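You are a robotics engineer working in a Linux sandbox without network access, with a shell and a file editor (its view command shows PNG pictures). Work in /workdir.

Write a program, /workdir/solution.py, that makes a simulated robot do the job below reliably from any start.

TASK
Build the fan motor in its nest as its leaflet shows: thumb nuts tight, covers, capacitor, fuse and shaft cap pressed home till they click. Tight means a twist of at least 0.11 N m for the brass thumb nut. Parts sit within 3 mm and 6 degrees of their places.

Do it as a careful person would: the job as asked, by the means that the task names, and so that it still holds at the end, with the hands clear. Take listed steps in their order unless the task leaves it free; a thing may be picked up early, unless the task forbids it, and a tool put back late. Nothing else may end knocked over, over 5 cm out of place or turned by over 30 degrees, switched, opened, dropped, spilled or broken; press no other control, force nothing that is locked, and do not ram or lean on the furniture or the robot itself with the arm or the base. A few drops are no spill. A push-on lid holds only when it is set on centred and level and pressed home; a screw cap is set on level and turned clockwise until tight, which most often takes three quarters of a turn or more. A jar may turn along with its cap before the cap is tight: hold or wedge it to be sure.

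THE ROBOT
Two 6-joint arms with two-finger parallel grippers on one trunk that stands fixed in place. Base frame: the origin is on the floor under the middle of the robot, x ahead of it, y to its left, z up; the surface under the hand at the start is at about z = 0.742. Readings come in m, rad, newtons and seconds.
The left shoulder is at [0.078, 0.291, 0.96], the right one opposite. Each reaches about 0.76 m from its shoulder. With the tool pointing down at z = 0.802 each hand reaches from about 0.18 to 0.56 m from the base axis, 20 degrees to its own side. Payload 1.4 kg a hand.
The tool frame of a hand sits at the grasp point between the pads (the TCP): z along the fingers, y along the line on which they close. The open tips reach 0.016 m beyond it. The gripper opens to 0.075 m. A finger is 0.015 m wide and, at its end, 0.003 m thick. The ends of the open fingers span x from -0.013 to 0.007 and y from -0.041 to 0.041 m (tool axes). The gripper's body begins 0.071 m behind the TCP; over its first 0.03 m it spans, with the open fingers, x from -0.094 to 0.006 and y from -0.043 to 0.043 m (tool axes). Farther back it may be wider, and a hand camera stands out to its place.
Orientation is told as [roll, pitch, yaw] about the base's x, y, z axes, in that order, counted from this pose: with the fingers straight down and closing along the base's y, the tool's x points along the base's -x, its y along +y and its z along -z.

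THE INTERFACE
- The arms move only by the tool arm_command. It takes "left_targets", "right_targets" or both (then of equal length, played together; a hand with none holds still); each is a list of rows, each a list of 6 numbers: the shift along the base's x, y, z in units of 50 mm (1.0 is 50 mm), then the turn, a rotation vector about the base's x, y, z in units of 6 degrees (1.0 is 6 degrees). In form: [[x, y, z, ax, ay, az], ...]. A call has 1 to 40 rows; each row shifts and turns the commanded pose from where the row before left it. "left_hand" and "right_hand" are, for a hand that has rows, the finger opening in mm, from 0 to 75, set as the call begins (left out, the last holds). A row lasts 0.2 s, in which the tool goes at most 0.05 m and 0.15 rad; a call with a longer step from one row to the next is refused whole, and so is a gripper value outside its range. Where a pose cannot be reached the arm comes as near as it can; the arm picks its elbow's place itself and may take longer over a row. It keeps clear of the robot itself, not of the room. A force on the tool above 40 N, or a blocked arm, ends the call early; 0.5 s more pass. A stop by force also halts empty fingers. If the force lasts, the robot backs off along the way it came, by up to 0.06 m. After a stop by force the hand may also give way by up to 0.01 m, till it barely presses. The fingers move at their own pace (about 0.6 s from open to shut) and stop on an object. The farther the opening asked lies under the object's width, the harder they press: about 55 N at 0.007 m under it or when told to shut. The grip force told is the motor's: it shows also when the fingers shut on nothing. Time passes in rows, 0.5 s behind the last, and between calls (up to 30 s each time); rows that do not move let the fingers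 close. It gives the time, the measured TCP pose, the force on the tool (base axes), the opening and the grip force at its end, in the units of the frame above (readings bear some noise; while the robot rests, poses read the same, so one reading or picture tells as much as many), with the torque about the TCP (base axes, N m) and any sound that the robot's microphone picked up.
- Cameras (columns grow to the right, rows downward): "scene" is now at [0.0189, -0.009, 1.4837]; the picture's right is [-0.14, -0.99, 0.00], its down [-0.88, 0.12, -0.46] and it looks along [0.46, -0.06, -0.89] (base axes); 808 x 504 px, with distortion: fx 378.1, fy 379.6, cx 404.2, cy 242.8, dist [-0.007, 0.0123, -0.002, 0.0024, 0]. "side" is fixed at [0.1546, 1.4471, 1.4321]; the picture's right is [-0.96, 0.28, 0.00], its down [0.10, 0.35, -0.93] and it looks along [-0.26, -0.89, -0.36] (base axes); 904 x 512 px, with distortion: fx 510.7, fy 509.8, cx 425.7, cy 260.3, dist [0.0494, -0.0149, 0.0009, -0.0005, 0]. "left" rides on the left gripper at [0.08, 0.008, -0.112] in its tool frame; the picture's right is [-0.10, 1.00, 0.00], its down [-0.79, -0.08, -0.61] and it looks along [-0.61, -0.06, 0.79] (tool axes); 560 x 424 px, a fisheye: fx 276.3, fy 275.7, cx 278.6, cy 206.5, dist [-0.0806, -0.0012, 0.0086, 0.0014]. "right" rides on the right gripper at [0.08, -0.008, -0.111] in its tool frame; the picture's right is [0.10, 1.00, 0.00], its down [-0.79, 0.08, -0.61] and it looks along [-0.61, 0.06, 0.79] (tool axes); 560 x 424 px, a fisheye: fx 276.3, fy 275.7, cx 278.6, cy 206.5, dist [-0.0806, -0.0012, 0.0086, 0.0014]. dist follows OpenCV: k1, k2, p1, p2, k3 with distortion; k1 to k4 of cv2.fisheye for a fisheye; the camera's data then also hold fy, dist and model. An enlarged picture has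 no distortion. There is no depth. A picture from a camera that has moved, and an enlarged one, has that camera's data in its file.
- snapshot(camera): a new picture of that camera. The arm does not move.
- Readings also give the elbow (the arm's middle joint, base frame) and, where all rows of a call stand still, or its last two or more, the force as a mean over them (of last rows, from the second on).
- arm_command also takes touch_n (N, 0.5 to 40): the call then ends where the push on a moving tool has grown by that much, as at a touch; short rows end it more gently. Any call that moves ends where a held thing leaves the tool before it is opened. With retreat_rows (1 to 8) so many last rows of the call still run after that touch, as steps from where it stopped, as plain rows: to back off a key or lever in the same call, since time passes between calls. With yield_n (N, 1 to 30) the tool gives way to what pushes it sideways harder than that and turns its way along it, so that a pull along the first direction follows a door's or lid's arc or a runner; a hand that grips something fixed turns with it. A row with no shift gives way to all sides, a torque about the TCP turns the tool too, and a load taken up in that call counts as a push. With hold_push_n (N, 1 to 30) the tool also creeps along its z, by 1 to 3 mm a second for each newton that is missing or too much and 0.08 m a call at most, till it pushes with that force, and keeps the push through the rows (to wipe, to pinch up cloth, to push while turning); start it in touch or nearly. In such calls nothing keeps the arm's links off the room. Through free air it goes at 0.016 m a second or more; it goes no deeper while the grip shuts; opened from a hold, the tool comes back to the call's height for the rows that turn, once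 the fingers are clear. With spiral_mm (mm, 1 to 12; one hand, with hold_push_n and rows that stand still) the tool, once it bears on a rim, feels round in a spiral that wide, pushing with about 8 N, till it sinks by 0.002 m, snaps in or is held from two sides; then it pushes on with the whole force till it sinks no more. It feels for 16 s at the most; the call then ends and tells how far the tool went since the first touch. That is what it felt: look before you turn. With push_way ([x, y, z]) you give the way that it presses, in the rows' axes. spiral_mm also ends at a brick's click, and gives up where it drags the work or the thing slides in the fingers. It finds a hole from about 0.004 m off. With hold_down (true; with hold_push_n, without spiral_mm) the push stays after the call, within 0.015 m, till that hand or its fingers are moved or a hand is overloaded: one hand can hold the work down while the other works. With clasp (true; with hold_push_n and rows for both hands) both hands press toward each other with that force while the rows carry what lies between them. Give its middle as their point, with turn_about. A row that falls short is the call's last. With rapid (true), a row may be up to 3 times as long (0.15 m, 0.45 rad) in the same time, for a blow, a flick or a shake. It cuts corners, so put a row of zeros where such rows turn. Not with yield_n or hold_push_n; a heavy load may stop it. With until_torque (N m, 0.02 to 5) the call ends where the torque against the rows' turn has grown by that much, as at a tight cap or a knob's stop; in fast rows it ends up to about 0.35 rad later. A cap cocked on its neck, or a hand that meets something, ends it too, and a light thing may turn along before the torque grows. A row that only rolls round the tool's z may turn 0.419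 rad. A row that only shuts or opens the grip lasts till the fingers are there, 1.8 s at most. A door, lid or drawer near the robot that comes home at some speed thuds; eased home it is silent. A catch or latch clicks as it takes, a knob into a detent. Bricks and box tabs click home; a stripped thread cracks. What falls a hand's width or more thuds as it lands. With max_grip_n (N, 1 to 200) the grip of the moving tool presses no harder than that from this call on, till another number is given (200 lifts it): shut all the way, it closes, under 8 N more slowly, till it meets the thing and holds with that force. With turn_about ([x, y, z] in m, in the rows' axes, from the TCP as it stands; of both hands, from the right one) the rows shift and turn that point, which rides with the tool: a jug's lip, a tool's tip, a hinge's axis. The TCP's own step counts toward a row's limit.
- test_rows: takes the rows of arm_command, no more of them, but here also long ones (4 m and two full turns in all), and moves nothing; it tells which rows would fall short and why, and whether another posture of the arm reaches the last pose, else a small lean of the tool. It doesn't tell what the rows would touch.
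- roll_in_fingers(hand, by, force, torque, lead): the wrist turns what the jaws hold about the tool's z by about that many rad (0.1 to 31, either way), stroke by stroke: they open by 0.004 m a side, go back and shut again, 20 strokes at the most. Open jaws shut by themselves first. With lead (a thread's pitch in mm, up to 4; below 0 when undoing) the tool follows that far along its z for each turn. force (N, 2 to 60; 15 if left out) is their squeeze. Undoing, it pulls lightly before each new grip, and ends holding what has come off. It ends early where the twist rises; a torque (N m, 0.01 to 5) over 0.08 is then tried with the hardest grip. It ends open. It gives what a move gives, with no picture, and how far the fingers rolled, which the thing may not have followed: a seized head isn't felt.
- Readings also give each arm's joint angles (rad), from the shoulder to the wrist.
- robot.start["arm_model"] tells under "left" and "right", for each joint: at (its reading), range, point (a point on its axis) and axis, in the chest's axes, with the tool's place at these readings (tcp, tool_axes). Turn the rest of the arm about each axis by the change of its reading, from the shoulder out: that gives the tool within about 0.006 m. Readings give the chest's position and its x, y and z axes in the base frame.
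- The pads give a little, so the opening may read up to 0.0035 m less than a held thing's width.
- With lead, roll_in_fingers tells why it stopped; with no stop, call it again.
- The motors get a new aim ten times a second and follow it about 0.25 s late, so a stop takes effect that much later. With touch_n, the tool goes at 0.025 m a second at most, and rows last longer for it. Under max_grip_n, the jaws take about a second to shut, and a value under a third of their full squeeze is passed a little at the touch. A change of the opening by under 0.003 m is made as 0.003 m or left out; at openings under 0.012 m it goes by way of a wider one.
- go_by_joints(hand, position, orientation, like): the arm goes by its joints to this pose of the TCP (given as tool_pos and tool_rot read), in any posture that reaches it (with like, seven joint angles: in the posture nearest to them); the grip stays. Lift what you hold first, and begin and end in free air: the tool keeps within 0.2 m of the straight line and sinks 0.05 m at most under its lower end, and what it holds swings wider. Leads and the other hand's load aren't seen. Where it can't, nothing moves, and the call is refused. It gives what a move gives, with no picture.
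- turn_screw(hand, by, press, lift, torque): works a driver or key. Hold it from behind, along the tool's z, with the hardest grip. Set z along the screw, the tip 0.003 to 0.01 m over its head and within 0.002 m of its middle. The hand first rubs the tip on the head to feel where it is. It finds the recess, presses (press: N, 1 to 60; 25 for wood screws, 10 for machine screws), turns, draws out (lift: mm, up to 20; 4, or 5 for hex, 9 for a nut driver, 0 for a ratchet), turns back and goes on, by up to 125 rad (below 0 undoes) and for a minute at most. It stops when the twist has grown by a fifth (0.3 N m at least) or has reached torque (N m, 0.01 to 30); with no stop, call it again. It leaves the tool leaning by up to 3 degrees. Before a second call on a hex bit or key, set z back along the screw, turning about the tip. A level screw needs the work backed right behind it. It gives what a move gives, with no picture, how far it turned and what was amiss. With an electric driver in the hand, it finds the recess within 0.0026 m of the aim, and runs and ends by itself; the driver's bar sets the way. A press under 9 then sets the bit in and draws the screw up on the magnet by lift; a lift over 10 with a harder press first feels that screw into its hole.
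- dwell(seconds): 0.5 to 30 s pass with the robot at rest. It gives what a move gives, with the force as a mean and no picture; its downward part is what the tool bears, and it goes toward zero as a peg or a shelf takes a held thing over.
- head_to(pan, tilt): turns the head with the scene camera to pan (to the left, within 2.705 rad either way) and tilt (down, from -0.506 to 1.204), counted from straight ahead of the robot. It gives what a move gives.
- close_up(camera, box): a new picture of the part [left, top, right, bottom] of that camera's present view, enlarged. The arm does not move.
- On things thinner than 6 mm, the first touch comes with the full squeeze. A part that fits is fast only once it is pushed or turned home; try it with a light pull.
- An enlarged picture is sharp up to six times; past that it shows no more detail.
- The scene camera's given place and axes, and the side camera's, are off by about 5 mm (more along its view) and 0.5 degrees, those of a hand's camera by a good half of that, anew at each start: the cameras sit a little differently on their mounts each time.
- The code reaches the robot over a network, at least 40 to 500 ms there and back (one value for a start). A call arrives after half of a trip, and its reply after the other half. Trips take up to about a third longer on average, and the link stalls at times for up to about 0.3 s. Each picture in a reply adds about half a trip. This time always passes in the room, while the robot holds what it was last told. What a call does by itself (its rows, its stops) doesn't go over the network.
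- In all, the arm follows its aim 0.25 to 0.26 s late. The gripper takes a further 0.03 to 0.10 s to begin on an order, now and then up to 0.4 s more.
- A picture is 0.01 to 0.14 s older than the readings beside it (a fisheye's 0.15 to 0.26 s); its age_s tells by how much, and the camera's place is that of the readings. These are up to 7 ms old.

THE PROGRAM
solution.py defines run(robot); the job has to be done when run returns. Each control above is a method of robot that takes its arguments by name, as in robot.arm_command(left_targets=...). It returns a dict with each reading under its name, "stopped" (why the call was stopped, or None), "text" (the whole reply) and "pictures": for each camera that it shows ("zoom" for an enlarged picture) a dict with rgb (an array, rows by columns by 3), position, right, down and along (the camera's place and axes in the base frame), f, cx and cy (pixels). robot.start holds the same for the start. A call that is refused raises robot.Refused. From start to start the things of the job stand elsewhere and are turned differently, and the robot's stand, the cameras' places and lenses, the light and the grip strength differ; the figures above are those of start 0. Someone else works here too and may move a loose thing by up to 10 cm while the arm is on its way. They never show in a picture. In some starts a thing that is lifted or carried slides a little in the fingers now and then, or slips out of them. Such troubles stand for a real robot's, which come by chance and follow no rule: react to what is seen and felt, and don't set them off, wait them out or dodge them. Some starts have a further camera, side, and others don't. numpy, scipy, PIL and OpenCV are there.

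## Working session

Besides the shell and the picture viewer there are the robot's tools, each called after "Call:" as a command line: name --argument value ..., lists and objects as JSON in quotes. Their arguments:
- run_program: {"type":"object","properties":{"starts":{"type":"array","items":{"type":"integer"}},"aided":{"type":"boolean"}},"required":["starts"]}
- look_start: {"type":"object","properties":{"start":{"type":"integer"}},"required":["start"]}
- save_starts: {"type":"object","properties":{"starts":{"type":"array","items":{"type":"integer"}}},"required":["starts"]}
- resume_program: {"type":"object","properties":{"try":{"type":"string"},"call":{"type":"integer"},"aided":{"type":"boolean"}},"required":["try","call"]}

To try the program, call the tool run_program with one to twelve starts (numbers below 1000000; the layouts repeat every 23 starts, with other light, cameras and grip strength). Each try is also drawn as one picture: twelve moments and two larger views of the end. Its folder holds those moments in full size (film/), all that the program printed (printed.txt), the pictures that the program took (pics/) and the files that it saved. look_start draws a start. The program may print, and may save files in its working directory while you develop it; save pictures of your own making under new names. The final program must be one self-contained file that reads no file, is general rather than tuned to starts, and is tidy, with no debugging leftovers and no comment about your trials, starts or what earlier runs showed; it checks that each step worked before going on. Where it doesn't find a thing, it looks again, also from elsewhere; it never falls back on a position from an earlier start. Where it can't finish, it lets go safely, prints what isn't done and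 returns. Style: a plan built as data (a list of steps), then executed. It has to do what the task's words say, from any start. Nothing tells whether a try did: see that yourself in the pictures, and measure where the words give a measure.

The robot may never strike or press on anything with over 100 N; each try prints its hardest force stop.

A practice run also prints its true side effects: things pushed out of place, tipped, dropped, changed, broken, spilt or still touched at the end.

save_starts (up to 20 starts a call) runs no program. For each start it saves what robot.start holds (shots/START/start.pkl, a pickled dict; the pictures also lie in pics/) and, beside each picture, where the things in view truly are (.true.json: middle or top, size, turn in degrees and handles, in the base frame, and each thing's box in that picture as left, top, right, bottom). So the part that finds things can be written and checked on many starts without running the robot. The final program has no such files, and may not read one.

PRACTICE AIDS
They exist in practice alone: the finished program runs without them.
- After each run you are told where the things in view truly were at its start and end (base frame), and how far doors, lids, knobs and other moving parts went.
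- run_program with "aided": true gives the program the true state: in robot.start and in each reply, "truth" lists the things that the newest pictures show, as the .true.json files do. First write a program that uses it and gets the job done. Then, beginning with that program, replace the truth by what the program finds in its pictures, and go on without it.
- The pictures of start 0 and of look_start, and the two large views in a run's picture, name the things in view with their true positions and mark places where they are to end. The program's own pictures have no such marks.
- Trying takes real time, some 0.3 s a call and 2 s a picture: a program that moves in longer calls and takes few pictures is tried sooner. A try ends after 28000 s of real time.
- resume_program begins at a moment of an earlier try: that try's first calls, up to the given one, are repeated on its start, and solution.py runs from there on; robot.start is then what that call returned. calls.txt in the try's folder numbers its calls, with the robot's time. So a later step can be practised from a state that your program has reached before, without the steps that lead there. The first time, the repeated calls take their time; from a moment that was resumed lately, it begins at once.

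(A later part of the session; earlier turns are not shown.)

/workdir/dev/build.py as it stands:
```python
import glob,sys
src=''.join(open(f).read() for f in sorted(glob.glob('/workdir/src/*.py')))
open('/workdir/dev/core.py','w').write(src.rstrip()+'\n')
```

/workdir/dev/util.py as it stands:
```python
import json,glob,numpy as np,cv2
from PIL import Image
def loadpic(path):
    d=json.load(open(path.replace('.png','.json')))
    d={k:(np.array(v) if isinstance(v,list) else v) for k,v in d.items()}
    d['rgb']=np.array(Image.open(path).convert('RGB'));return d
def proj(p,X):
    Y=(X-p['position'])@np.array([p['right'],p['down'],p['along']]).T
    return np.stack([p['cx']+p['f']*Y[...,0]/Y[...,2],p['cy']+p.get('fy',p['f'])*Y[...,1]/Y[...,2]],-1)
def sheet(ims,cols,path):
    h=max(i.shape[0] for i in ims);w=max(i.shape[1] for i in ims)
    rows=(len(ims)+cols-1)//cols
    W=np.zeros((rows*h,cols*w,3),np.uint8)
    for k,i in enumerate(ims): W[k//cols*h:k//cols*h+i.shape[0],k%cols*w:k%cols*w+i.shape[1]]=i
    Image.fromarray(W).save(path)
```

```bash
cd /workdir && wc -l src/*.py && cat dev/p5.sh dev/p3.sh
```

```text
   111 src/00_head.py
   154 src/10_solids.py
   162 src/20_models.py
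   221 src/30_vision.py
   179 src/35_survey.py
    57 src/40_belief.py
   112 src/45_arm.py
   133 src/50_hand.py
   256 src/55_bench.py
   295 src/60_planner.py
    83 src/65_travel.py
   141 src/70_skills.py
   138 src/72_fitting.py
    81 src/75_screw.py
   168 src/90_plan.py
  2291 total
cd /workdir/dev; (python p5.py 0 2 4 6 8 10 12 14 16 18 > /tmp/o1 2>&1 & python p5.py 1 3 5 7 9 11 13 15 17 19 > /tmp/o2 2>&1; wait); cat /tmp/o1 /tmp/o2 | sort -n
python -c "
import cv2,numpy as np
I=[cv2.imread(f'/tmp/mk{n}.png') for n in range(20)];cv2.imwrite('/workdir/pics/a.png',np.vstack([np.hstack(I[k:k+3]+[I[0]*0]*(k+3-len(I) if k+3>len(I) else 0)) for k in range(0,20,3)]))"
cd /workdir/dev; (python p3.py 0 2 4 6 8 10 12 14 16 18 > /tmp/o1 2>&1 & python p3.py 1 3 5 7 9 11 13 15 17 19 > /tmp/o2 2>&1; wait); cat /tmp/o1 /tmp/o2 | sort -n
```

```bash
cd /workdir && python dev/build.py && cd dev && time bash p5.sh 2>&1 | tail -40
```

```text
0 ['capac 0.42(0.29,0.00) 0.06(0.42,0.18) 0.04(0.54,-0.32)']
1 []
2 ['shaft 0.66(0.78,-0.17) 0.18(0.90,-0.22) 0.13(0.56,-0.20)']
3 ['shaft 0.44(0.35,-0.31) 0.07(0.50,-0.29) 0.07(0.63,-0.16)']
4 []
5 ['bush LOST', 'shaft 0.89(0.52,-0.34) 0.17(0.54,-0.69) 0.12(0.27,-0.44)']
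6 []
7 ['shaft 0.55(0.65,0.13) 0.16(0.55,-0.15) 0.03(0.45,-0.09)', 'capac 0.37(0.63,-0.17) 0.06(0.85,-0.10) 0.05(0.38,0.02)']
8 ['capac 0.43(0.65,-0.17) 0.07(0.41,-0.04) 0.05(0.63,-0.42)']
9 ['fuse 0.42(0.57,-0.20) 0.03(0.51,-0.15) 0.03(0.74,-0.02)']
10 []
11 ['shaft 0.89(0.40,-0.01) 0.29(0.71,-0.31) 0.09(0.48,-0.05)']
12 ['nut LOST']
13 []
14 ['shaft 0.86(0.70,0.02) 0.18(0.79,-0.29) 0.16(0.36,0.11)', 'fuse 0.37(0.54,-0.20) 0.10(0.73,-0.03) 0.03(0.53,-0.07)']
15 ['shaft 0.78(0.30,-0.03) 0.16(0.57,-0.31) 0.15(0.36,-0.31)', 'capac 0.40(0.59,-0.16) 0.05(0.59,-0.39) 0.04(0.32,0.05)']
16 ['shaft 0.31(0.76,-0.15) 0.21(0.59,-0.17) 0.09(0.56,0.05)']
17 ['shaft 0.72(0.66,-0.04) 0.21(0.58,-0.21) 0.15(0.61,-0.33)', 'fuse 0.43(0.51,-0.13) 0.12(0.77,-0.30) 0.07(0.72,-0.40)']
18 ['capac 0.33(0.28,-0.06) 0.09(0.41,0.10) 0.06(0.59,-0.27)']
19 ['shaft 1.00(0.51,0.03) 0.16(0.92,-0.05) 0.11(0.96,0.01)']
real	2m18.466s
user	4m30.516s
sys	0m2.692s
```

```bash
cd /workdir/dev && cat p5.py && time bash p3.sh 2>&1 | tail -40
```

```text
# survey check for marked parts: crops of cap/fuse/capacitor + top sightings; refreshes /tmp/sv*.pkl
from p3 import *
from util import sheet
LOG=[]
_ex=Survey.examine
def ex(s,*a,**k):
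    r=_ex(s,*a,**k);LOG.append((r,len(a)>4));return r
Survey.examine=ex
for n in map(int,sys.argv[1:]):
    LOG.clear();B=Bench(Fake(n),NAMES);B.survey();V=B.overview().view;TR=truth(n)
    pickle.dump(([None if t.lost else B.pose(t) for t in B.things],B.leaflet,B.clutter,B.free,B.unseen),open(f'/tmp/sv{n}.pkl','wb'))
    out=[];ims=[]
    for t in B.things[1:]:
        if t.lost:out.append(t.name+' LOST');continue
        c=carry(B.pose(t),t.kind.middle);d=[np.linalg.norm(c-x['centre']) for x in TR if NM.get(x['name'],x['name'])==t.name]
        if d and min(d)>.02:out.append(t.name+' off %.0f'%(min(d)*1e3))
        if (B.pose(t)[2,2]<.5) and not t.kind.lies:out.append(t.name+' lying')
    for nm in ('shaft cap','fuse','capacitor'):
        t=[t for t in B.things if t.name==nm][0]
        if t.lost:ims.append(np.zeros((130,130,3),np.uint8));continue
        T=B.pose(t);u=V.project(carry(T,t.kind.middle));M=np.array([[1.5,0,65-1.5*u[0]],[0,1.5,65-1.5*u[1]]]);im=cv2.warpAffine(V.rgb,M,(130,130),flags=cv2.INTER_CUBIC)
        for p in V.project(V.edges([(t.kind.solids,T)],(),5)[0]):im[int(p[1]*1.5+M[1,2]+.5)%130,int(p[0]*1.5+M[0,2]+.5)%130]=(255,0,255)
        p=V.project(carry(T,UP*t.kind.height*1.3))*1.5+M[:,2];cv2.circle(im,(int(p[0]),int(p[1])),3,(0,255,255),-1);cv2.putText(im,str(n),(2,14),0,.5,(255,255,255));ims.append(im)
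        L=sorted([(r.score,th,r.middle) for r,th in LOG if r.kind is t.kind],key=lambda x:-x[0]);keep=[]
        for s,th,m in L:
            if all(np.linalg.norm(m-k[2])>.01 for k in keep):keep.append((s,th,m))
        if keep[0][0]<.45 or keep[1][0]>.15:out.append(nm[:5]+' '+' '.join('%.2f%s(%.2f,%.2f)'%(s,'t'*th,*m[:2]) for s,th,m in keep[:3]))
    cv2.imwrite(f'/tmp/mk{n}.png',np.hstack(ims)[...,::-1]);print(n,out,flush=True)
0 [fuse r10 c3.6 >0.40] [fuse r10 c3.4 >0.40] [fuse r10 c3.4 >0.40] [fuse r10 c3.4 >0.40] [fuse r10 c3.4 >0.40] [fuse r10 c3.4 >0.40] fuse:LOOP 58s
1 [shaft cap r38~-0 c2.5 >0.28] 14s
2 STUCK:shaft cap l30/64 shaft:NONE@[ 0.79 -0.17] 16s
3  18s
4 [shaft cap r22 c4.8 >0.36] rotor:r-29>60R 17s
5  18s
6 fuse:l42>42,r50>-40,r12>12,l28>28 rotor:l31>30R,l-34>56 20s
7 [rotor l30 c3.5 >0.38] [nut l29~19 c9.0 >0.39] [shaft cap l30 c4.3 >0.41] l22/64 13s
8 [capacitor r30~0 c2.2 >0.31] [shaft cap r30 c6.2 >0.42] 15s
9  19s
10 l26/64 17s
11 bush:l24>24,l16>16 rotor:r-9>76R 20s
12 bush:l28>28,r16>16 STUCK:nut l19/64 nut:NONE@[ 0.79 -0.16] 11s
13  18s
14 STUCK:rotor STUCK:shaft cap rotor:NONE@[ 0.75 -0.08] shaft:NONE@[0.72 0.02] 14s
15 bush:l24>24,r16>16 felt :r24>24,r-16>-16 d10 22s
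16 STUCK:shaft cap l30/64 shaft:NONE@[ 0.77 -0.16] 14s
17 [shaft cap r38~-0 c2.6 >0.34] STUCK:nut r26/60 nut:NONE@[ 0.75 -0.15] 18s
18 [fuse r22 c4.5 >0.38] 22s
19 [fuse l50~-0 c1.9 >0.34] fuse:l10>10,l-38>52,l28>28 STUCK:rotor rotor:NONE@[0.78 0.02] l49/24 14s
real	3m24.217s
user	6m16.238s
sys	0m1.428s
```

```bash
cd /workdir && cat src/00_head.py src/90_plan.py
```

```text
"""Builds the fan motor in its nest, step by step as the leaflet shows.

Every thing is a small set of solids whose edges are fitted to enlarged pictures. The head camera
maps the table, the hand cameras guide each grasp and each fit, and every fit also corrects a model
of the arm's own errors. Parts are set by position, pressed by force, and checked by eye.
"""
import contextlib
import functools
import itertools
from dataclasses import dataclass

import cv2
import numpy as np
from scipy.spatial import ConvexHull, cKDTree
from scipy.spatial.transform import Rotation

MM = 1e-3
DEG = np.pi / 180
UP = np.array([0.0, 0.0, 1.0])
DOWN = np.diag([-1.0, 1, -1])
TABLE_Z = 0.742


class Trouble(Exception):
    """A step did not work out."""


@contextlib.contextmanager
def tolerated():
    """Reports a trouble and goes on."""
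    try:
        yield
    except Trouble as trouble:
        print("Trouble:", trouble)


# ---------------------------------------------------------------- poses

def unit(v):
    return v / np.maximum(np.linalg.norm(v, axis=-1, keepdims=True), 1e-12)


def pose(place=(0, 0, 0), turn=None):
    out = np.eye(4)
    out[:3, 3] = place
    if turn is not None:
        out[:3, :3] = turn
    return out


def spin(axis, angle):
    """Rotation matrices about a coordinate axis; the angle may be an array."""
    c, s = np.cos(angle), np.sin(angle)
    i, j = (axis + 1) % 3, (axis + 2) % 3
    out = np.zeros(np.shape(angle) + (3, 3))
    out[..., axis, axis] = 1
    out[..., i, i], out[..., i, j], out[..., j, i], out[..., j, j] = c, -s, s, c
    return out


def turn_of(vector):
    return cv2.Rodrigues(np.asarray(vector, float))[0]


def vector_of(turn):
    return Rotation.from_matrix(turn[..., :3, :3]).as_rotvec()


def inverse(T):
    return np.linalg.inv(T)


def carry(T, points):
    return points @ T[:3, :3].T + T[:3, 3]


def motion(twist, about):
    """The rigid motion that turns by twist[3:] about a point and shifts it by twist[:3]."""
    turn = turn_of(twist[3:])
    return pose(about - turn @ about + twist[:3], turn)


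def twist_of(T, about):
    return np.r_[carry(T, about) - about, vector_of(T)]


def moved(T, shift):
    return pose(shift) @ T


def angle_between(a, b):
    return np.arccos(np.clip(unit(a) @ unit(b), -1, 1))


def turn_onto(a, b):
    """The least rotation that takes direction a to direction b."""
    return turn_of(unit(np.cross(a, b)) * angle_between(a, b))


def heading(direction):
    return np.arctan2(direction[1], direction[0])


def wrap(angle, period=2 * np.pi):
    return (angle + period / 2) % period - period / 2


def spread(shift, turn):
    """A diagonal covariance of a twist from its deviations in mm and degrees."""
    return np.diag(np.r_[np.broadcast_to(shift, 3) * MM, np.broadcast_to(turn, 3) * DEG] ** 2)



# ---------------------------------------------------------------- the plan

@dataclass
class Look:
    """Map the table from the head, with the hands out of sight."""

    def __str__(self):
        return "find the nest and the parts"

    def do(self, bench):
        for hand in bench.hands:
            hand.move([hand.rest])
        bench.survey()


@dataclass
class Calibrate:
    """Learn an arm's errors from a few views of the nest."""
    side: str

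    def __str__(self):
        return f"find the {self.side} hand's true place"

    def do(self, bench):
        calibrate(bench, next(hand for hand in bench.hands if hand.side == self.side))


@dataclass
class Place:
    """Fetch a part and set it into its seat."""
    part: str
    seat: tuple             # where its foot ends, in the nest's frame (mm)
    gates: tuple            # heights of its foot at which it has to find a way in (mm)
    guide: str = "nest"     # what it meets at the first gate
    over: float = 0.0       # the height of what it must be lifted over, if that is above the first gate (mm)
    drops: tuple = (0,)     # how far over its seat it may be let go, where the fingers cannot follow (mm)
    tilts: tuple = (0,)     # how far it may lean about the nest's y when let go, to keep the fingers off the posts (deg)
    lead: float = 4.0       # how far it slips into a gate without being pushed (mm)
    tight: bool = False     # whether it has to be pushed in

    def __str__(self):
        return f"set the {self.part} in"

    @property
    def top(self):
        return max(self.over, self.gates[0])

    def goals(self, bench):
        seat, half = bench.pose(bench.nest) @ pose(np.array(self.seat) * MM), KINDS[self.part].bulk.half[0]
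        return [(seat @ pose(UP * (drop * MM + half * abs(tilt) * DEG), spin(1, tilt * DEG)),
                 (self.top - self.seat[2] - drop + 14) * MM, drop / 3 + abs(tilt) / 2) for drop in self.drops for tilt in self.tilts]

    def do(self, bench):
        thing, plan = fetch(bench, self.part, self.goals(bench))
        plan.hand.sounds = ""
        fitting = thing.fitting = Fitting(bench, thing, self, plan)
        fitting.run()
        if self.tight and not (fitting.drops or fitting.leans):
            fitting.press(fitting.tool(fitting.seat[:3, 3]), fitting.point, 24)
        let_go(bench, plan.hand, plan.opening, 0.025)
        height, lean = fitting.inspect()
        if not thing.clicked and (height > (12 if self.tight else 2.5) * MM or lean > 5 * DEG):
            raise Trouble(f"the {self.part} does not sit right")
        thing.built = True
        bench.built.append(thing)


@dataclass
class Gather:
    """Bring the parts nearer that the motor would shut off once it is built up."""

    def __str__(self):
        return "gather the parts behind the nest"

    @staticmethod
    def shut_off(bench, thing):
        places = [step for step in PLAN if isinstance(step, Place)]
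        turn = max(k for k, step in enumerate(places) if step.part == thing.name)
        motor = np.vstack([carry(bench.pose(bench.nest), KINDS[step.part].skin + np.array(step.seat) * MM) for step in places[:turn + 1]])
        obstacles = np.r_[bench.obstacles(bench.loose()), np.c_[motor, np.full(len(motor), 6 * MM)]]
        return not easiest(sum(starts_of(bench, thing, obstacles), []))

    def do(self, bench):
        for _ in range(8):
            if not any(self.shut_off(bench, thing) and make_room(bench, thing) for thing in bench.loose()):
                break


@dataclass
class Press:
    """Press a part home, if it is not yet: till it clicks or, if it has no catch, till it is seen to be down."""
    part: str
    clicks: bool = True

    def __str__(self):
        return f"press the {self.part} home"

    def do(self, bench):
        thing = bench.last_built(self.part)
        for most in (28, 32, 36):
            if thing.clicked or not self.clicks and thing.fitting.proud() < 1.5 * MM:
                return
            thing.fitting.thumb(most)
            thing.fitting.inspect()
        if thing.fitting.proud() > 2.5 * MM and not thing.clicked:
            raise Trouble(f"the {self.part} does not go home")
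        if self.clicks and not thing.clicked:
            print(f"The {self.part} is seen to be down, but no click was heard.")


@dataclass
class Screw:
    """Screw the nut that was set on last down tight."""
    seat: tuple

    def __str__(self):
        return "screw the thumb nut tight"

    def do(self, bench):
        screw_down(bench, bench.last_built("nut"), carry(bench.pose(bench.nest), np.array(self.seat) * MM))


TRIES = 7
SHAFT_TOP = 149.3
PLAN = [
    Look(), Calibrate("left"), Calibrate("right"),
    Place("fuse", (-66, 0, 13), (17,), tilts=(0, -4, -8), tight=True), Press("fuse"),
    Place("capacitor", (66, 0, 13), (17,), tilts=(0, 4, 8), tight=True), Press("capacitor"),
    Place("bush", (0, 0, 13), (23.1,), lead=1.2, tight=True), Press("bush", clicks=False),
    Place("felt ring", (0, 0, 13), (33,), drops=(10, 14)),
    Place("black cover", (0, 0, 13), (29,), "felt ring", drops=(0, 3, 6, 10), tight=True), Press("black cover"),
    Place("spacer", (0, 0, 35.5), (38,), "black cover"),
    Gather(),
    Place("stator", (0, 0, 38), (88,)),
    Place("rotor", (0, 0, 14.3), (47.5,), "spacer", over=80),
    Place("spacer", (0, 0, 70), (SHAFT_TOP,), "rotor", drops=(0, 4, 8)),
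    Place("shield", (0, 0, 68), (133.5, 100), "rotor"),
    *(step for x, y in POSTS for step in (Place("nut", (x, y, 92.3), (100,)), Screw((x, y, 86.8)))),
    Place("bush", (0, 0, 86.8), (SHAFT_TOP,), "rotor", tight=True), Press("bush", clicks=False),
    Place("felt ring", (0, 0, 86.8), (106.8,), "rotor", over=SHAFT_TOP, drops=(10, 14)),
    Place("blue cover", (0, 0, 86.8), (128.8, 102.8), "rotor", over=SHAFT_TOP, drops=(0, 3, 6, 10), tight=True),
    Press("blue cover"),
    Place("shaft cap", (0, 0, 130.5), (SHAFT_TOP,), "rotor", tight=True), Press("shaft cap"),
]


def perform(bench, step):
    """Does a step, with a fresh look at the table after each mishap; tells whether it worked."""
    for _ in range(TRIES):
        with tolerated():
            step.do(bench)
            return True
        with tolerated():
            clear_hands(bench)
            bench.survey()
    return False


def run(robot):
    bench = Bench(robot, [step.part for step in PLAN if isinstance(step, Place)])
    for k, step in enumerate(PLAN):
        if not perform(bench, step):
            print("Not done:", "; ".join(map(str, PLAN[k:])))
            break
    with tolerated():
        clear_hands(bench)
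```

```bash
cd /workdir && cat src/60_planner.py
```

```text
# ---------------------------------------------------------------- choosing grasps

AMPLE = np.array([0, 0, 0, 8 * MM])


@dataclass
class Grasps:
    """Tool poses in a thing's frame. Those of one family hold it alike, by its symmetry."""
    tools: np.ndarray
    family: np.ndarray
    width: np.ndarray
    cost: np.ndarray
    rough: bool = False     # whether the hand may be rolled, and come nearer to its limits


@functools.lru_cache(None)
def grasps_of(kind):
    rows = []
    for step, lean, (rank, hold) in itertools.product(range(24), range(-33, 34), enumerate(kind.holds)):
        if kind.jaws[0] != kind.jaws[1] and step % 6:
            continue
        turn = spin(1, -lean * 4 * DEG) @ DOWN
        tips = (FINGERTIPS - PAD) @ turn.T
        beyond = max(0, (tips[:, 0] * np.sign(lean)).max() - kind.bulk.half[step // 6 % 2] + 2.5 * MM)
        place = np.array([-np.sign(lean) * beyond, 0, hold * MM - tips[:, 2].min()]) - turn @ PAD
        family = (step % (24 // kind.turns if kind.turns else 1) * 67 + lean + 33) * len(kind.holds) + rank
        rows.append((pose(turn=spin(2, step * 15 * DEG)) @ pose(place, turn), family,
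                     kind.jaws[1 - step // 6 % 2] * MM, 0.4 * rank))
    if kind.lies:
        lying = kind.resting(np.zeros(3), 0, LYING)
        for k, (yaw, lean) in enumerate(itertools.product((90, 270), range(-42, 55, 8))):
            tool, width = reaching_down(kind, lying, yaw, lean, 0)
            rows.append((tool, family + 1 + k, width, 0.5))
    return Grasps(*(np.array(column) for column in zip(*rows)))


def reaching_down(kind, T, yaw, lean, roll):
    """A tool pose in a resting thing's frame that has its bulk between the fingertips, and the width there."""
    turn = spin(2, yaw * DEG) @ spin(1, -lean * DEG) @ DOWN @ spin(2, roll * DEG)
    width = np.ptp(carry(T, kind.bulk.corners) @ turn[:, 1])
    middle = carry(T, kind.bulk.middle)
    floor = middle[2] + 7 * MM if kind is KINDS["rotor"] else TABLE_Z + 2.5 * MM
    rise = floor - ((FINGERTIPS - PAD) @ turn[2]).min() + abs(turn[2, 1]) * (width / 2 + 5 * MM) - middle[2]
    slope = unit(UP - turn[:, 1] * turn[2, 1])
    return inverse(T) @ pose(middle + slope * rise / slope[2] - turn @ PAD, turn), width


@functools.lru_cache(None)
def rough_grasps(kind, attitude):
    """Grasps from any side, also askew, that are good enough to shift a small thing."""
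    T, rows = kind.resting(np.zeros(3), 0, attitude), []
    for yaw, lean, roll in itertools.product(range(0, 360, 15), range(-42, 63, 4), (0, 8, -8, 16, -16, 25, -25, 35, -35)):
        tool, width = reaching_down(kind, T, yaw, lean, roll)
        tilt = abs((T @ tool)[2, 1])
        rows.append((tool, len(rows), width, 12 * tilt + (1.5 if attitude == LYING and yaw % 90 else 0)))
    return Grasps(*(np.array(column) for column in zip(*rows)), rough=True)


class Station:
    """A resting pose of a thing, and for one hand the cost of each grasp there.

    The costs are first those of reach and posture; room for the hand is checked only when asked.
    """

    def __init__(self, hand, kind, T, grasps, rise, spare, obstacles, cost=0.0):
        self.hand, self.kind, self.pose, self.grasps = hand, kind, T, grasps
        self.rise, self.spare, self.obstacles = rise, spare, obstacles
        tools = T @ grasps.tools
        rolls = grasps.rough or kind is KINDS["rotor"] and abs(T[2, 2]) < 0.7
        self.index = np.nonzero((tools[:, 2, 2] < (0.05 if grasps.rough else -0.15)) & (tools[:, 2, 0] < 0.72 + 0.1 * grasps.rough)
                                & (np.abs(tools[:, 2, 1]) < 0.2 + rolls))[0]
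        self.tools = tools[self.index]
        lean = np.arccos(np.clip(-self.tools[:, 2, :3] @ spin(1, 12 * DEG)[:, 2], -1, 1))
        lowest = (self.tools[:, 2, :3] @ np.vstack([s.corners for s in gripper(0.02)]).T).min(1) + self.tools[:, 2, 3]
        ends = np.array([self.tools, pose(UP * rise) @ self.tools])
        joints = hand.joints(ends)
        self.cost = ((cost + grasps.cost)[self.index] + (lean / (35 * DEG)) ** 2 + 0.1 * (joints[0, :, 4:] ** 2).sum(1)
                     + 2 * np.clip(1 - hand.slack(joints).min(0) / 0.35, 0, 1) ** 2)
        self.cost[~hand.reaches(ends, 0.03 if grasps.rough else 0.06).all(0) | (lowest < TABLE_Z)] = np.inf
        self.checked = np.zeros(len(self.index), bool)
        self.tally()

    def tally(self):
        self.best = np.full(self.grasps.family.max() + 1, np.inf)
        np.minimum.at(self.best, self.grasps.family[self.index], self.cost)

    def choice(self, family):
        return np.argmin(np.where(self.grasps.family[self.index] == family, self.cost, np.inf))

    def opening(self, k):
        return min(0.075, self.grasps.width[self.index[k]] + self.spare)

    def check(self, k, least=0.7 * MM):
        """Adds the cost of a tight spot to a grasp; tells whether that had been done before."""
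        if self.checked[k]:
            return True
        own = carry(self.pose, self.kind.skin)
        obstacles = np.r_[self.obstacles, np.c_[own, np.zeros(len(own))]]
        gap = 0.01
        for rise in (0, self.rise):
            if gap > least:
                gap = min(gap, clearance(gripper(self.opening(k)), moved(self.tools[k], UP * rise), obstacles, 0.006))
        self.cost[k] += np.inf if gap <= least else (3 * max(0, 1 - gap / 0.004) ** 2
                                                     + 3 * (1 - clearance(HAND_BODY, self.tools[k], obstacles, 0.015) / 0.015) ** 2)
        self.checked[k] = True
        self.tally()
        return False


@dataclass
class Carry:
    """One hand takes a thing by a grasp and sets it down, in the end with the tool at `tool`."""
    hand: Hand
    grasp: np.ndarray
    width: float
    opening: float
    goal: np.ndarray
    tool: np.ndarray
    final: bool
    cost: float
    rough: bool = False


def cheapest_carry(starts, goals, stops=(), most=1):
    """The first carry of the cheapest way from a start to a goal, in up to `most` carries by way of stops.

    Starts, goals and stops are lists of places, each a list of one Station for each hand.
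    """
    places = [*starts, *stops, *goals]
    is_stop = np.array([0] * len(starts) + [1] * len(stops) + [0] * len(goals), bool)
    table = np.array([np.concatenate([station.best for station in place]) for place in places])
    families = len(places[0][0].best)
    while True:
        reached = np.r_[np.zeros(len(starts)), np.full(len(places) - len(starts), np.inf)]
        trail, ends = [], []
        for _ in range(most):
            taken = reached[:, None] + table
            source = taken.argmin(0)
            set_down = taken.min(0) + table + 2.5
            trail.append((source, set_down.argmin(1)))
            ends.append(set_down.min(1)[-len(goals):])
            reached = np.where(is_stop, set_down.min(1), np.inf)
        count, goal = np.unravel_index(np.argmin(ends), np.shape(ends))
        cost = ends[count][goal]
        if not np.isfinite(cost):
            return None
        place, settled = len(places) - len(goals) + goal, True
        for source, column in trail[count::-1]:
            hand, family = divmod(column[place], families)
            pair = []
            for index in (place, source[column[place]]):
                station = places[index][hand]
                pair.append((station, station.choice(family)))
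                settled &= station.check(pair[-1][1])
                table[index, hand * families:(hand + 1) * families] = station.best
            place = index
        if settled:
            (to, j), (start, i) = pair
            return Carry(start.hand, start.grasps.tools[start.index[i]], start.grasps.width[start.index[i]],
                         start.opening(i), to.pose, to.tools[j], count == 0, cost)


def easiest(stations, least=0.7 * MM):
    """The station and the number of the cheapest grasp for which there is room, or None."""
    while stations:
        best = min(stations, key=lambda station: station.best.min())
        if not np.isfinite(best.best.min()):
            break
        k = best.cost.argmin()
        if best.check(k, least):
            return best, k
    return None


def stations_at(bench, thing, obstacles, T, rise, spare, cost=0.0, rough=False):
    grasps = rough_grasps(thing.kind, thing.kind.attitude(T)) if rough else grasps_of(thing.kind)
    return [Station(hand, thing.kind, T, grasps, rise, spare, obstacles, cost) for hand in bench.hands]


def starts_of(bench, thing, obstacles, rough=False):
    """The places for taking a thing from where it is, with the fingers wide open or less so."""
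    kind, T = thing.kind, bench.pose(thing)
    if kind.reversible and T[2, 2] < 0:
        T = bench.belief.values[thing] = T @ pose(UP * kind.height, spin(0, np.pi))
    if abs(T[2, 2]) < 0.7:
        roll = np.arctan2(-T[2, 1], -T[2, 0])
        period = 2 * np.pi / (kind.turns or 360)
        T = bench.belief.values[thing] = T @ pose(turn=spin(2, roll - wrap(roll, period)))
    return [stations_at(bench, thing, obstacles, T, 0.035, spare, cost, rough) for spare, cost in ((14 * MM, 0), (8 * MM, 1))]


def ends_of(bench, thing, obstacles, goals):
    """The places for letting a thing go at its goals. Of one that was lying, the camera should see more than an end."""
    blind = 5 * thing.kind.lies * (np.abs(grasps_of(thing.kind).tools[:, 2, :3] @ SIGHT) > np.cos(20 * DEG))
    return [stations_at(bench, thing, obstacles, goal, rise, 7 * MM, cost + blind) for goal, rise, cost in goals]


def stops_of(bench, thing, obstacles, avoid=()):
    """The places for setting a thing down on the mat, with ample room."""
    rests = resting_places(bench, thing, bench.pose(thing)[2, 2] < 0.7, avoid)
    return [stations_at(bench, thing, obstacles + AMPLE, T, 0.035, 14 * MM) for T in rests]


def free_spots(bench, thing, count, avoid):
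    """Roomy places on the mat, well apart and off some points, to set a thing down."""
    others = np.r_[bench.obstacles([thing])[::3, :3], np.reshape(avoid, (-1, 3)), np.reshape(bench.shunned, (-1, 3))]
    spots, room = bench.free[:, :3], bench.free[:, 3]
    room = np.minimum(room, cKDTree(others[:, :2]).query(spots[:, :2])[0])
    merit = np.minimum(room, 0.07) - 0.15 * np.abs(bench.reach(spots) - 0.38)
    away = np.linalg.norm(spots - bench.pose(bench.nest)[:3, 3], axis=1)
    merit[(room < thing.kind.radius * 0.8 + 0.015) | (away > 0.36)] = -np.inf
    chosen = []
    while len(chosen) < count and np.isfinite(merit.max()):
        chosen.append(spots[merit.argmax()])
        merit[np.linalg.norm(spots - chosen[-1], axis=1) < 0.07] = -np.inf
    return chosen


def resting_places(bench, thing, lying, avoid=()):
    """Poses on the mat in which a thing can be set down; lying ones too if asked."""
    kind, places = thing.kind, []
    for spot in free_spots(bench, thing, 8, avoid):
        if kind is not KINDS["rotor"]:
            yaws = np.arange(0, 2 * np.pi / kind.turns, 15 * DEG) if kind.turns else [0]
            places += [kind.resting(spot, yaw, STANDING) for yaw in yaws]
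        if lying:
            places += [kind.resting(spot, yaw, LYING) for yaw in np.arange(0, 2 * np.pi, 20 * DEG)]
    return places


def plan_carry(bench, thing, goals):
    """How to begin bringing a thing to one of its goals: poses, each with the way down to it and a cost."""
    obstacles = bench.obstacles([thing])
    starts = starts_of(bench, thing, obstacles)
    ends = ends_of(bench, thing, obstacles, goals)
    if not (easiest(sum(starts, [])) and easiest(sum(ends, []))):
        return None
    direct = cheapest_carry(starts, ends)
    if direct and direct.cost < 6:
        return direct
    return cheapest_carry(starts, ends, stops_of(bench, thing, obstacles), 4)


def plan_aside(bench, thing, avoid=()):
    """How to bring a thing to a roomy place on the mat."""
    obstacles = bench.obstacles([thing])
    starts = starts_of(bench, thing, obstacles)
    if easiest(sum(starts, [])) and (stops := stops_of(bench, thing, obstacles, avoid)):
        return cheapest_carry(starts, stops)
    return None


def plan_rough(bench, thing, avoid=()):
    """How to bring a small thing to a roomy place on the mat by a grasp from any side."""
    obstacles, T = bench.obstacles([thing]), bench.pose(thing)
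    if thing.kind.radius < 0.03 and (found := easiest(sum(starts_of(bench, thing, obstacles, True), []))):
        start, i = found
        grasp, width = start.grasps.tools[start.index[i]], start.grasps.width[start.index[i]]
        middle, only = carry(T, thing.kind.middle), Grasps(grasp[None], np.zeros(1, int), np.full(1, width), np.zeros(1), True)
        rests = [motion(np.r_[(spot - middle)[:2], 0, UP * yaw], middle) @ start.pose
                 for spot in free_spots(bench, thing, 16, avoid) for yaw in np.radians(np.arange(-90, 91, 15))]
        ends = [Station(start.hand, thing.kind, rest, only, 0.035, 14 * MM, obstacles + AMPLE, 30 * bench.reach(rest[:3, 3])) for rest in rests]
        if found := easiest(ends):
            return Carry(start.hand, grasp, width, start.opening(i), found[0].pose, found[0].tools[0], True, start.cost[i], True)
    return None


def hindrances(bench, thing, goals):
    """The loose things that keep the hand from a thing or from its goals, and points where the hand wants to be."""
    loose = bench.loose([thing])
    for places in (lambda cloud: starts_of(bench, thing, cloud), lambda cloud: ends_of(bench, thing, cloud, goals)):
        hemmed, alone = (easiest(sum(places(bench.obstacles(but)), [])) for but in ([thing], [thing, *loose]))
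        if alone and not hemmed:
            station, k = alone
            solids, tool = gripper(station.opening(k)), station.tools[k]
            return ([one for one in loose if clearance(solids, tool, bench.cloud(one), 0.01) < 2 * MM],
                    np.vstack([carry(tool, solid.corners) for solid in solids]))
    return [], ()


def plan_held(bench, thing, goals=()):
    """Where a thing can go as it now sits in the fingers: to one of its goals, or else onto the mat."""
    hand, kind, obstacles = thing.holder, thing.kind, bench.obstacles()
    count = kind.turns or 24
    tools = np.array([pose(turn=spin(2, 2 * np.pi * k / count)) for k in range(count)]) @ inverse(bench.belief[thing])
    grasps = Grasps(tools, np.zeros(count, int), np.full(count, hand.width + MM), np.zeros(count), True)
    mat = ((rest, 0.035, 3.0 * (rest[2, 2] < 0.7)) for rest in resting_places(bench, thing, True))
    for places, final in ((goals, True), (mat, False)):
        if found := easiest([Station(hand, kind, T, grasps, rise, 6 * MM, obstacles + AMPLE * (not final), cost) for T, rise, cost in places], -1.5 * MM):
            station, k = found
            return Carry(hand, tools[0], grasps.width[0], station.opening(k), station.tools[k] @ bench.belief[thing],
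                         station.tools[k], final, station.cost[k])
    raise Trouble(f"there is no place to put the {thing.name}")
```

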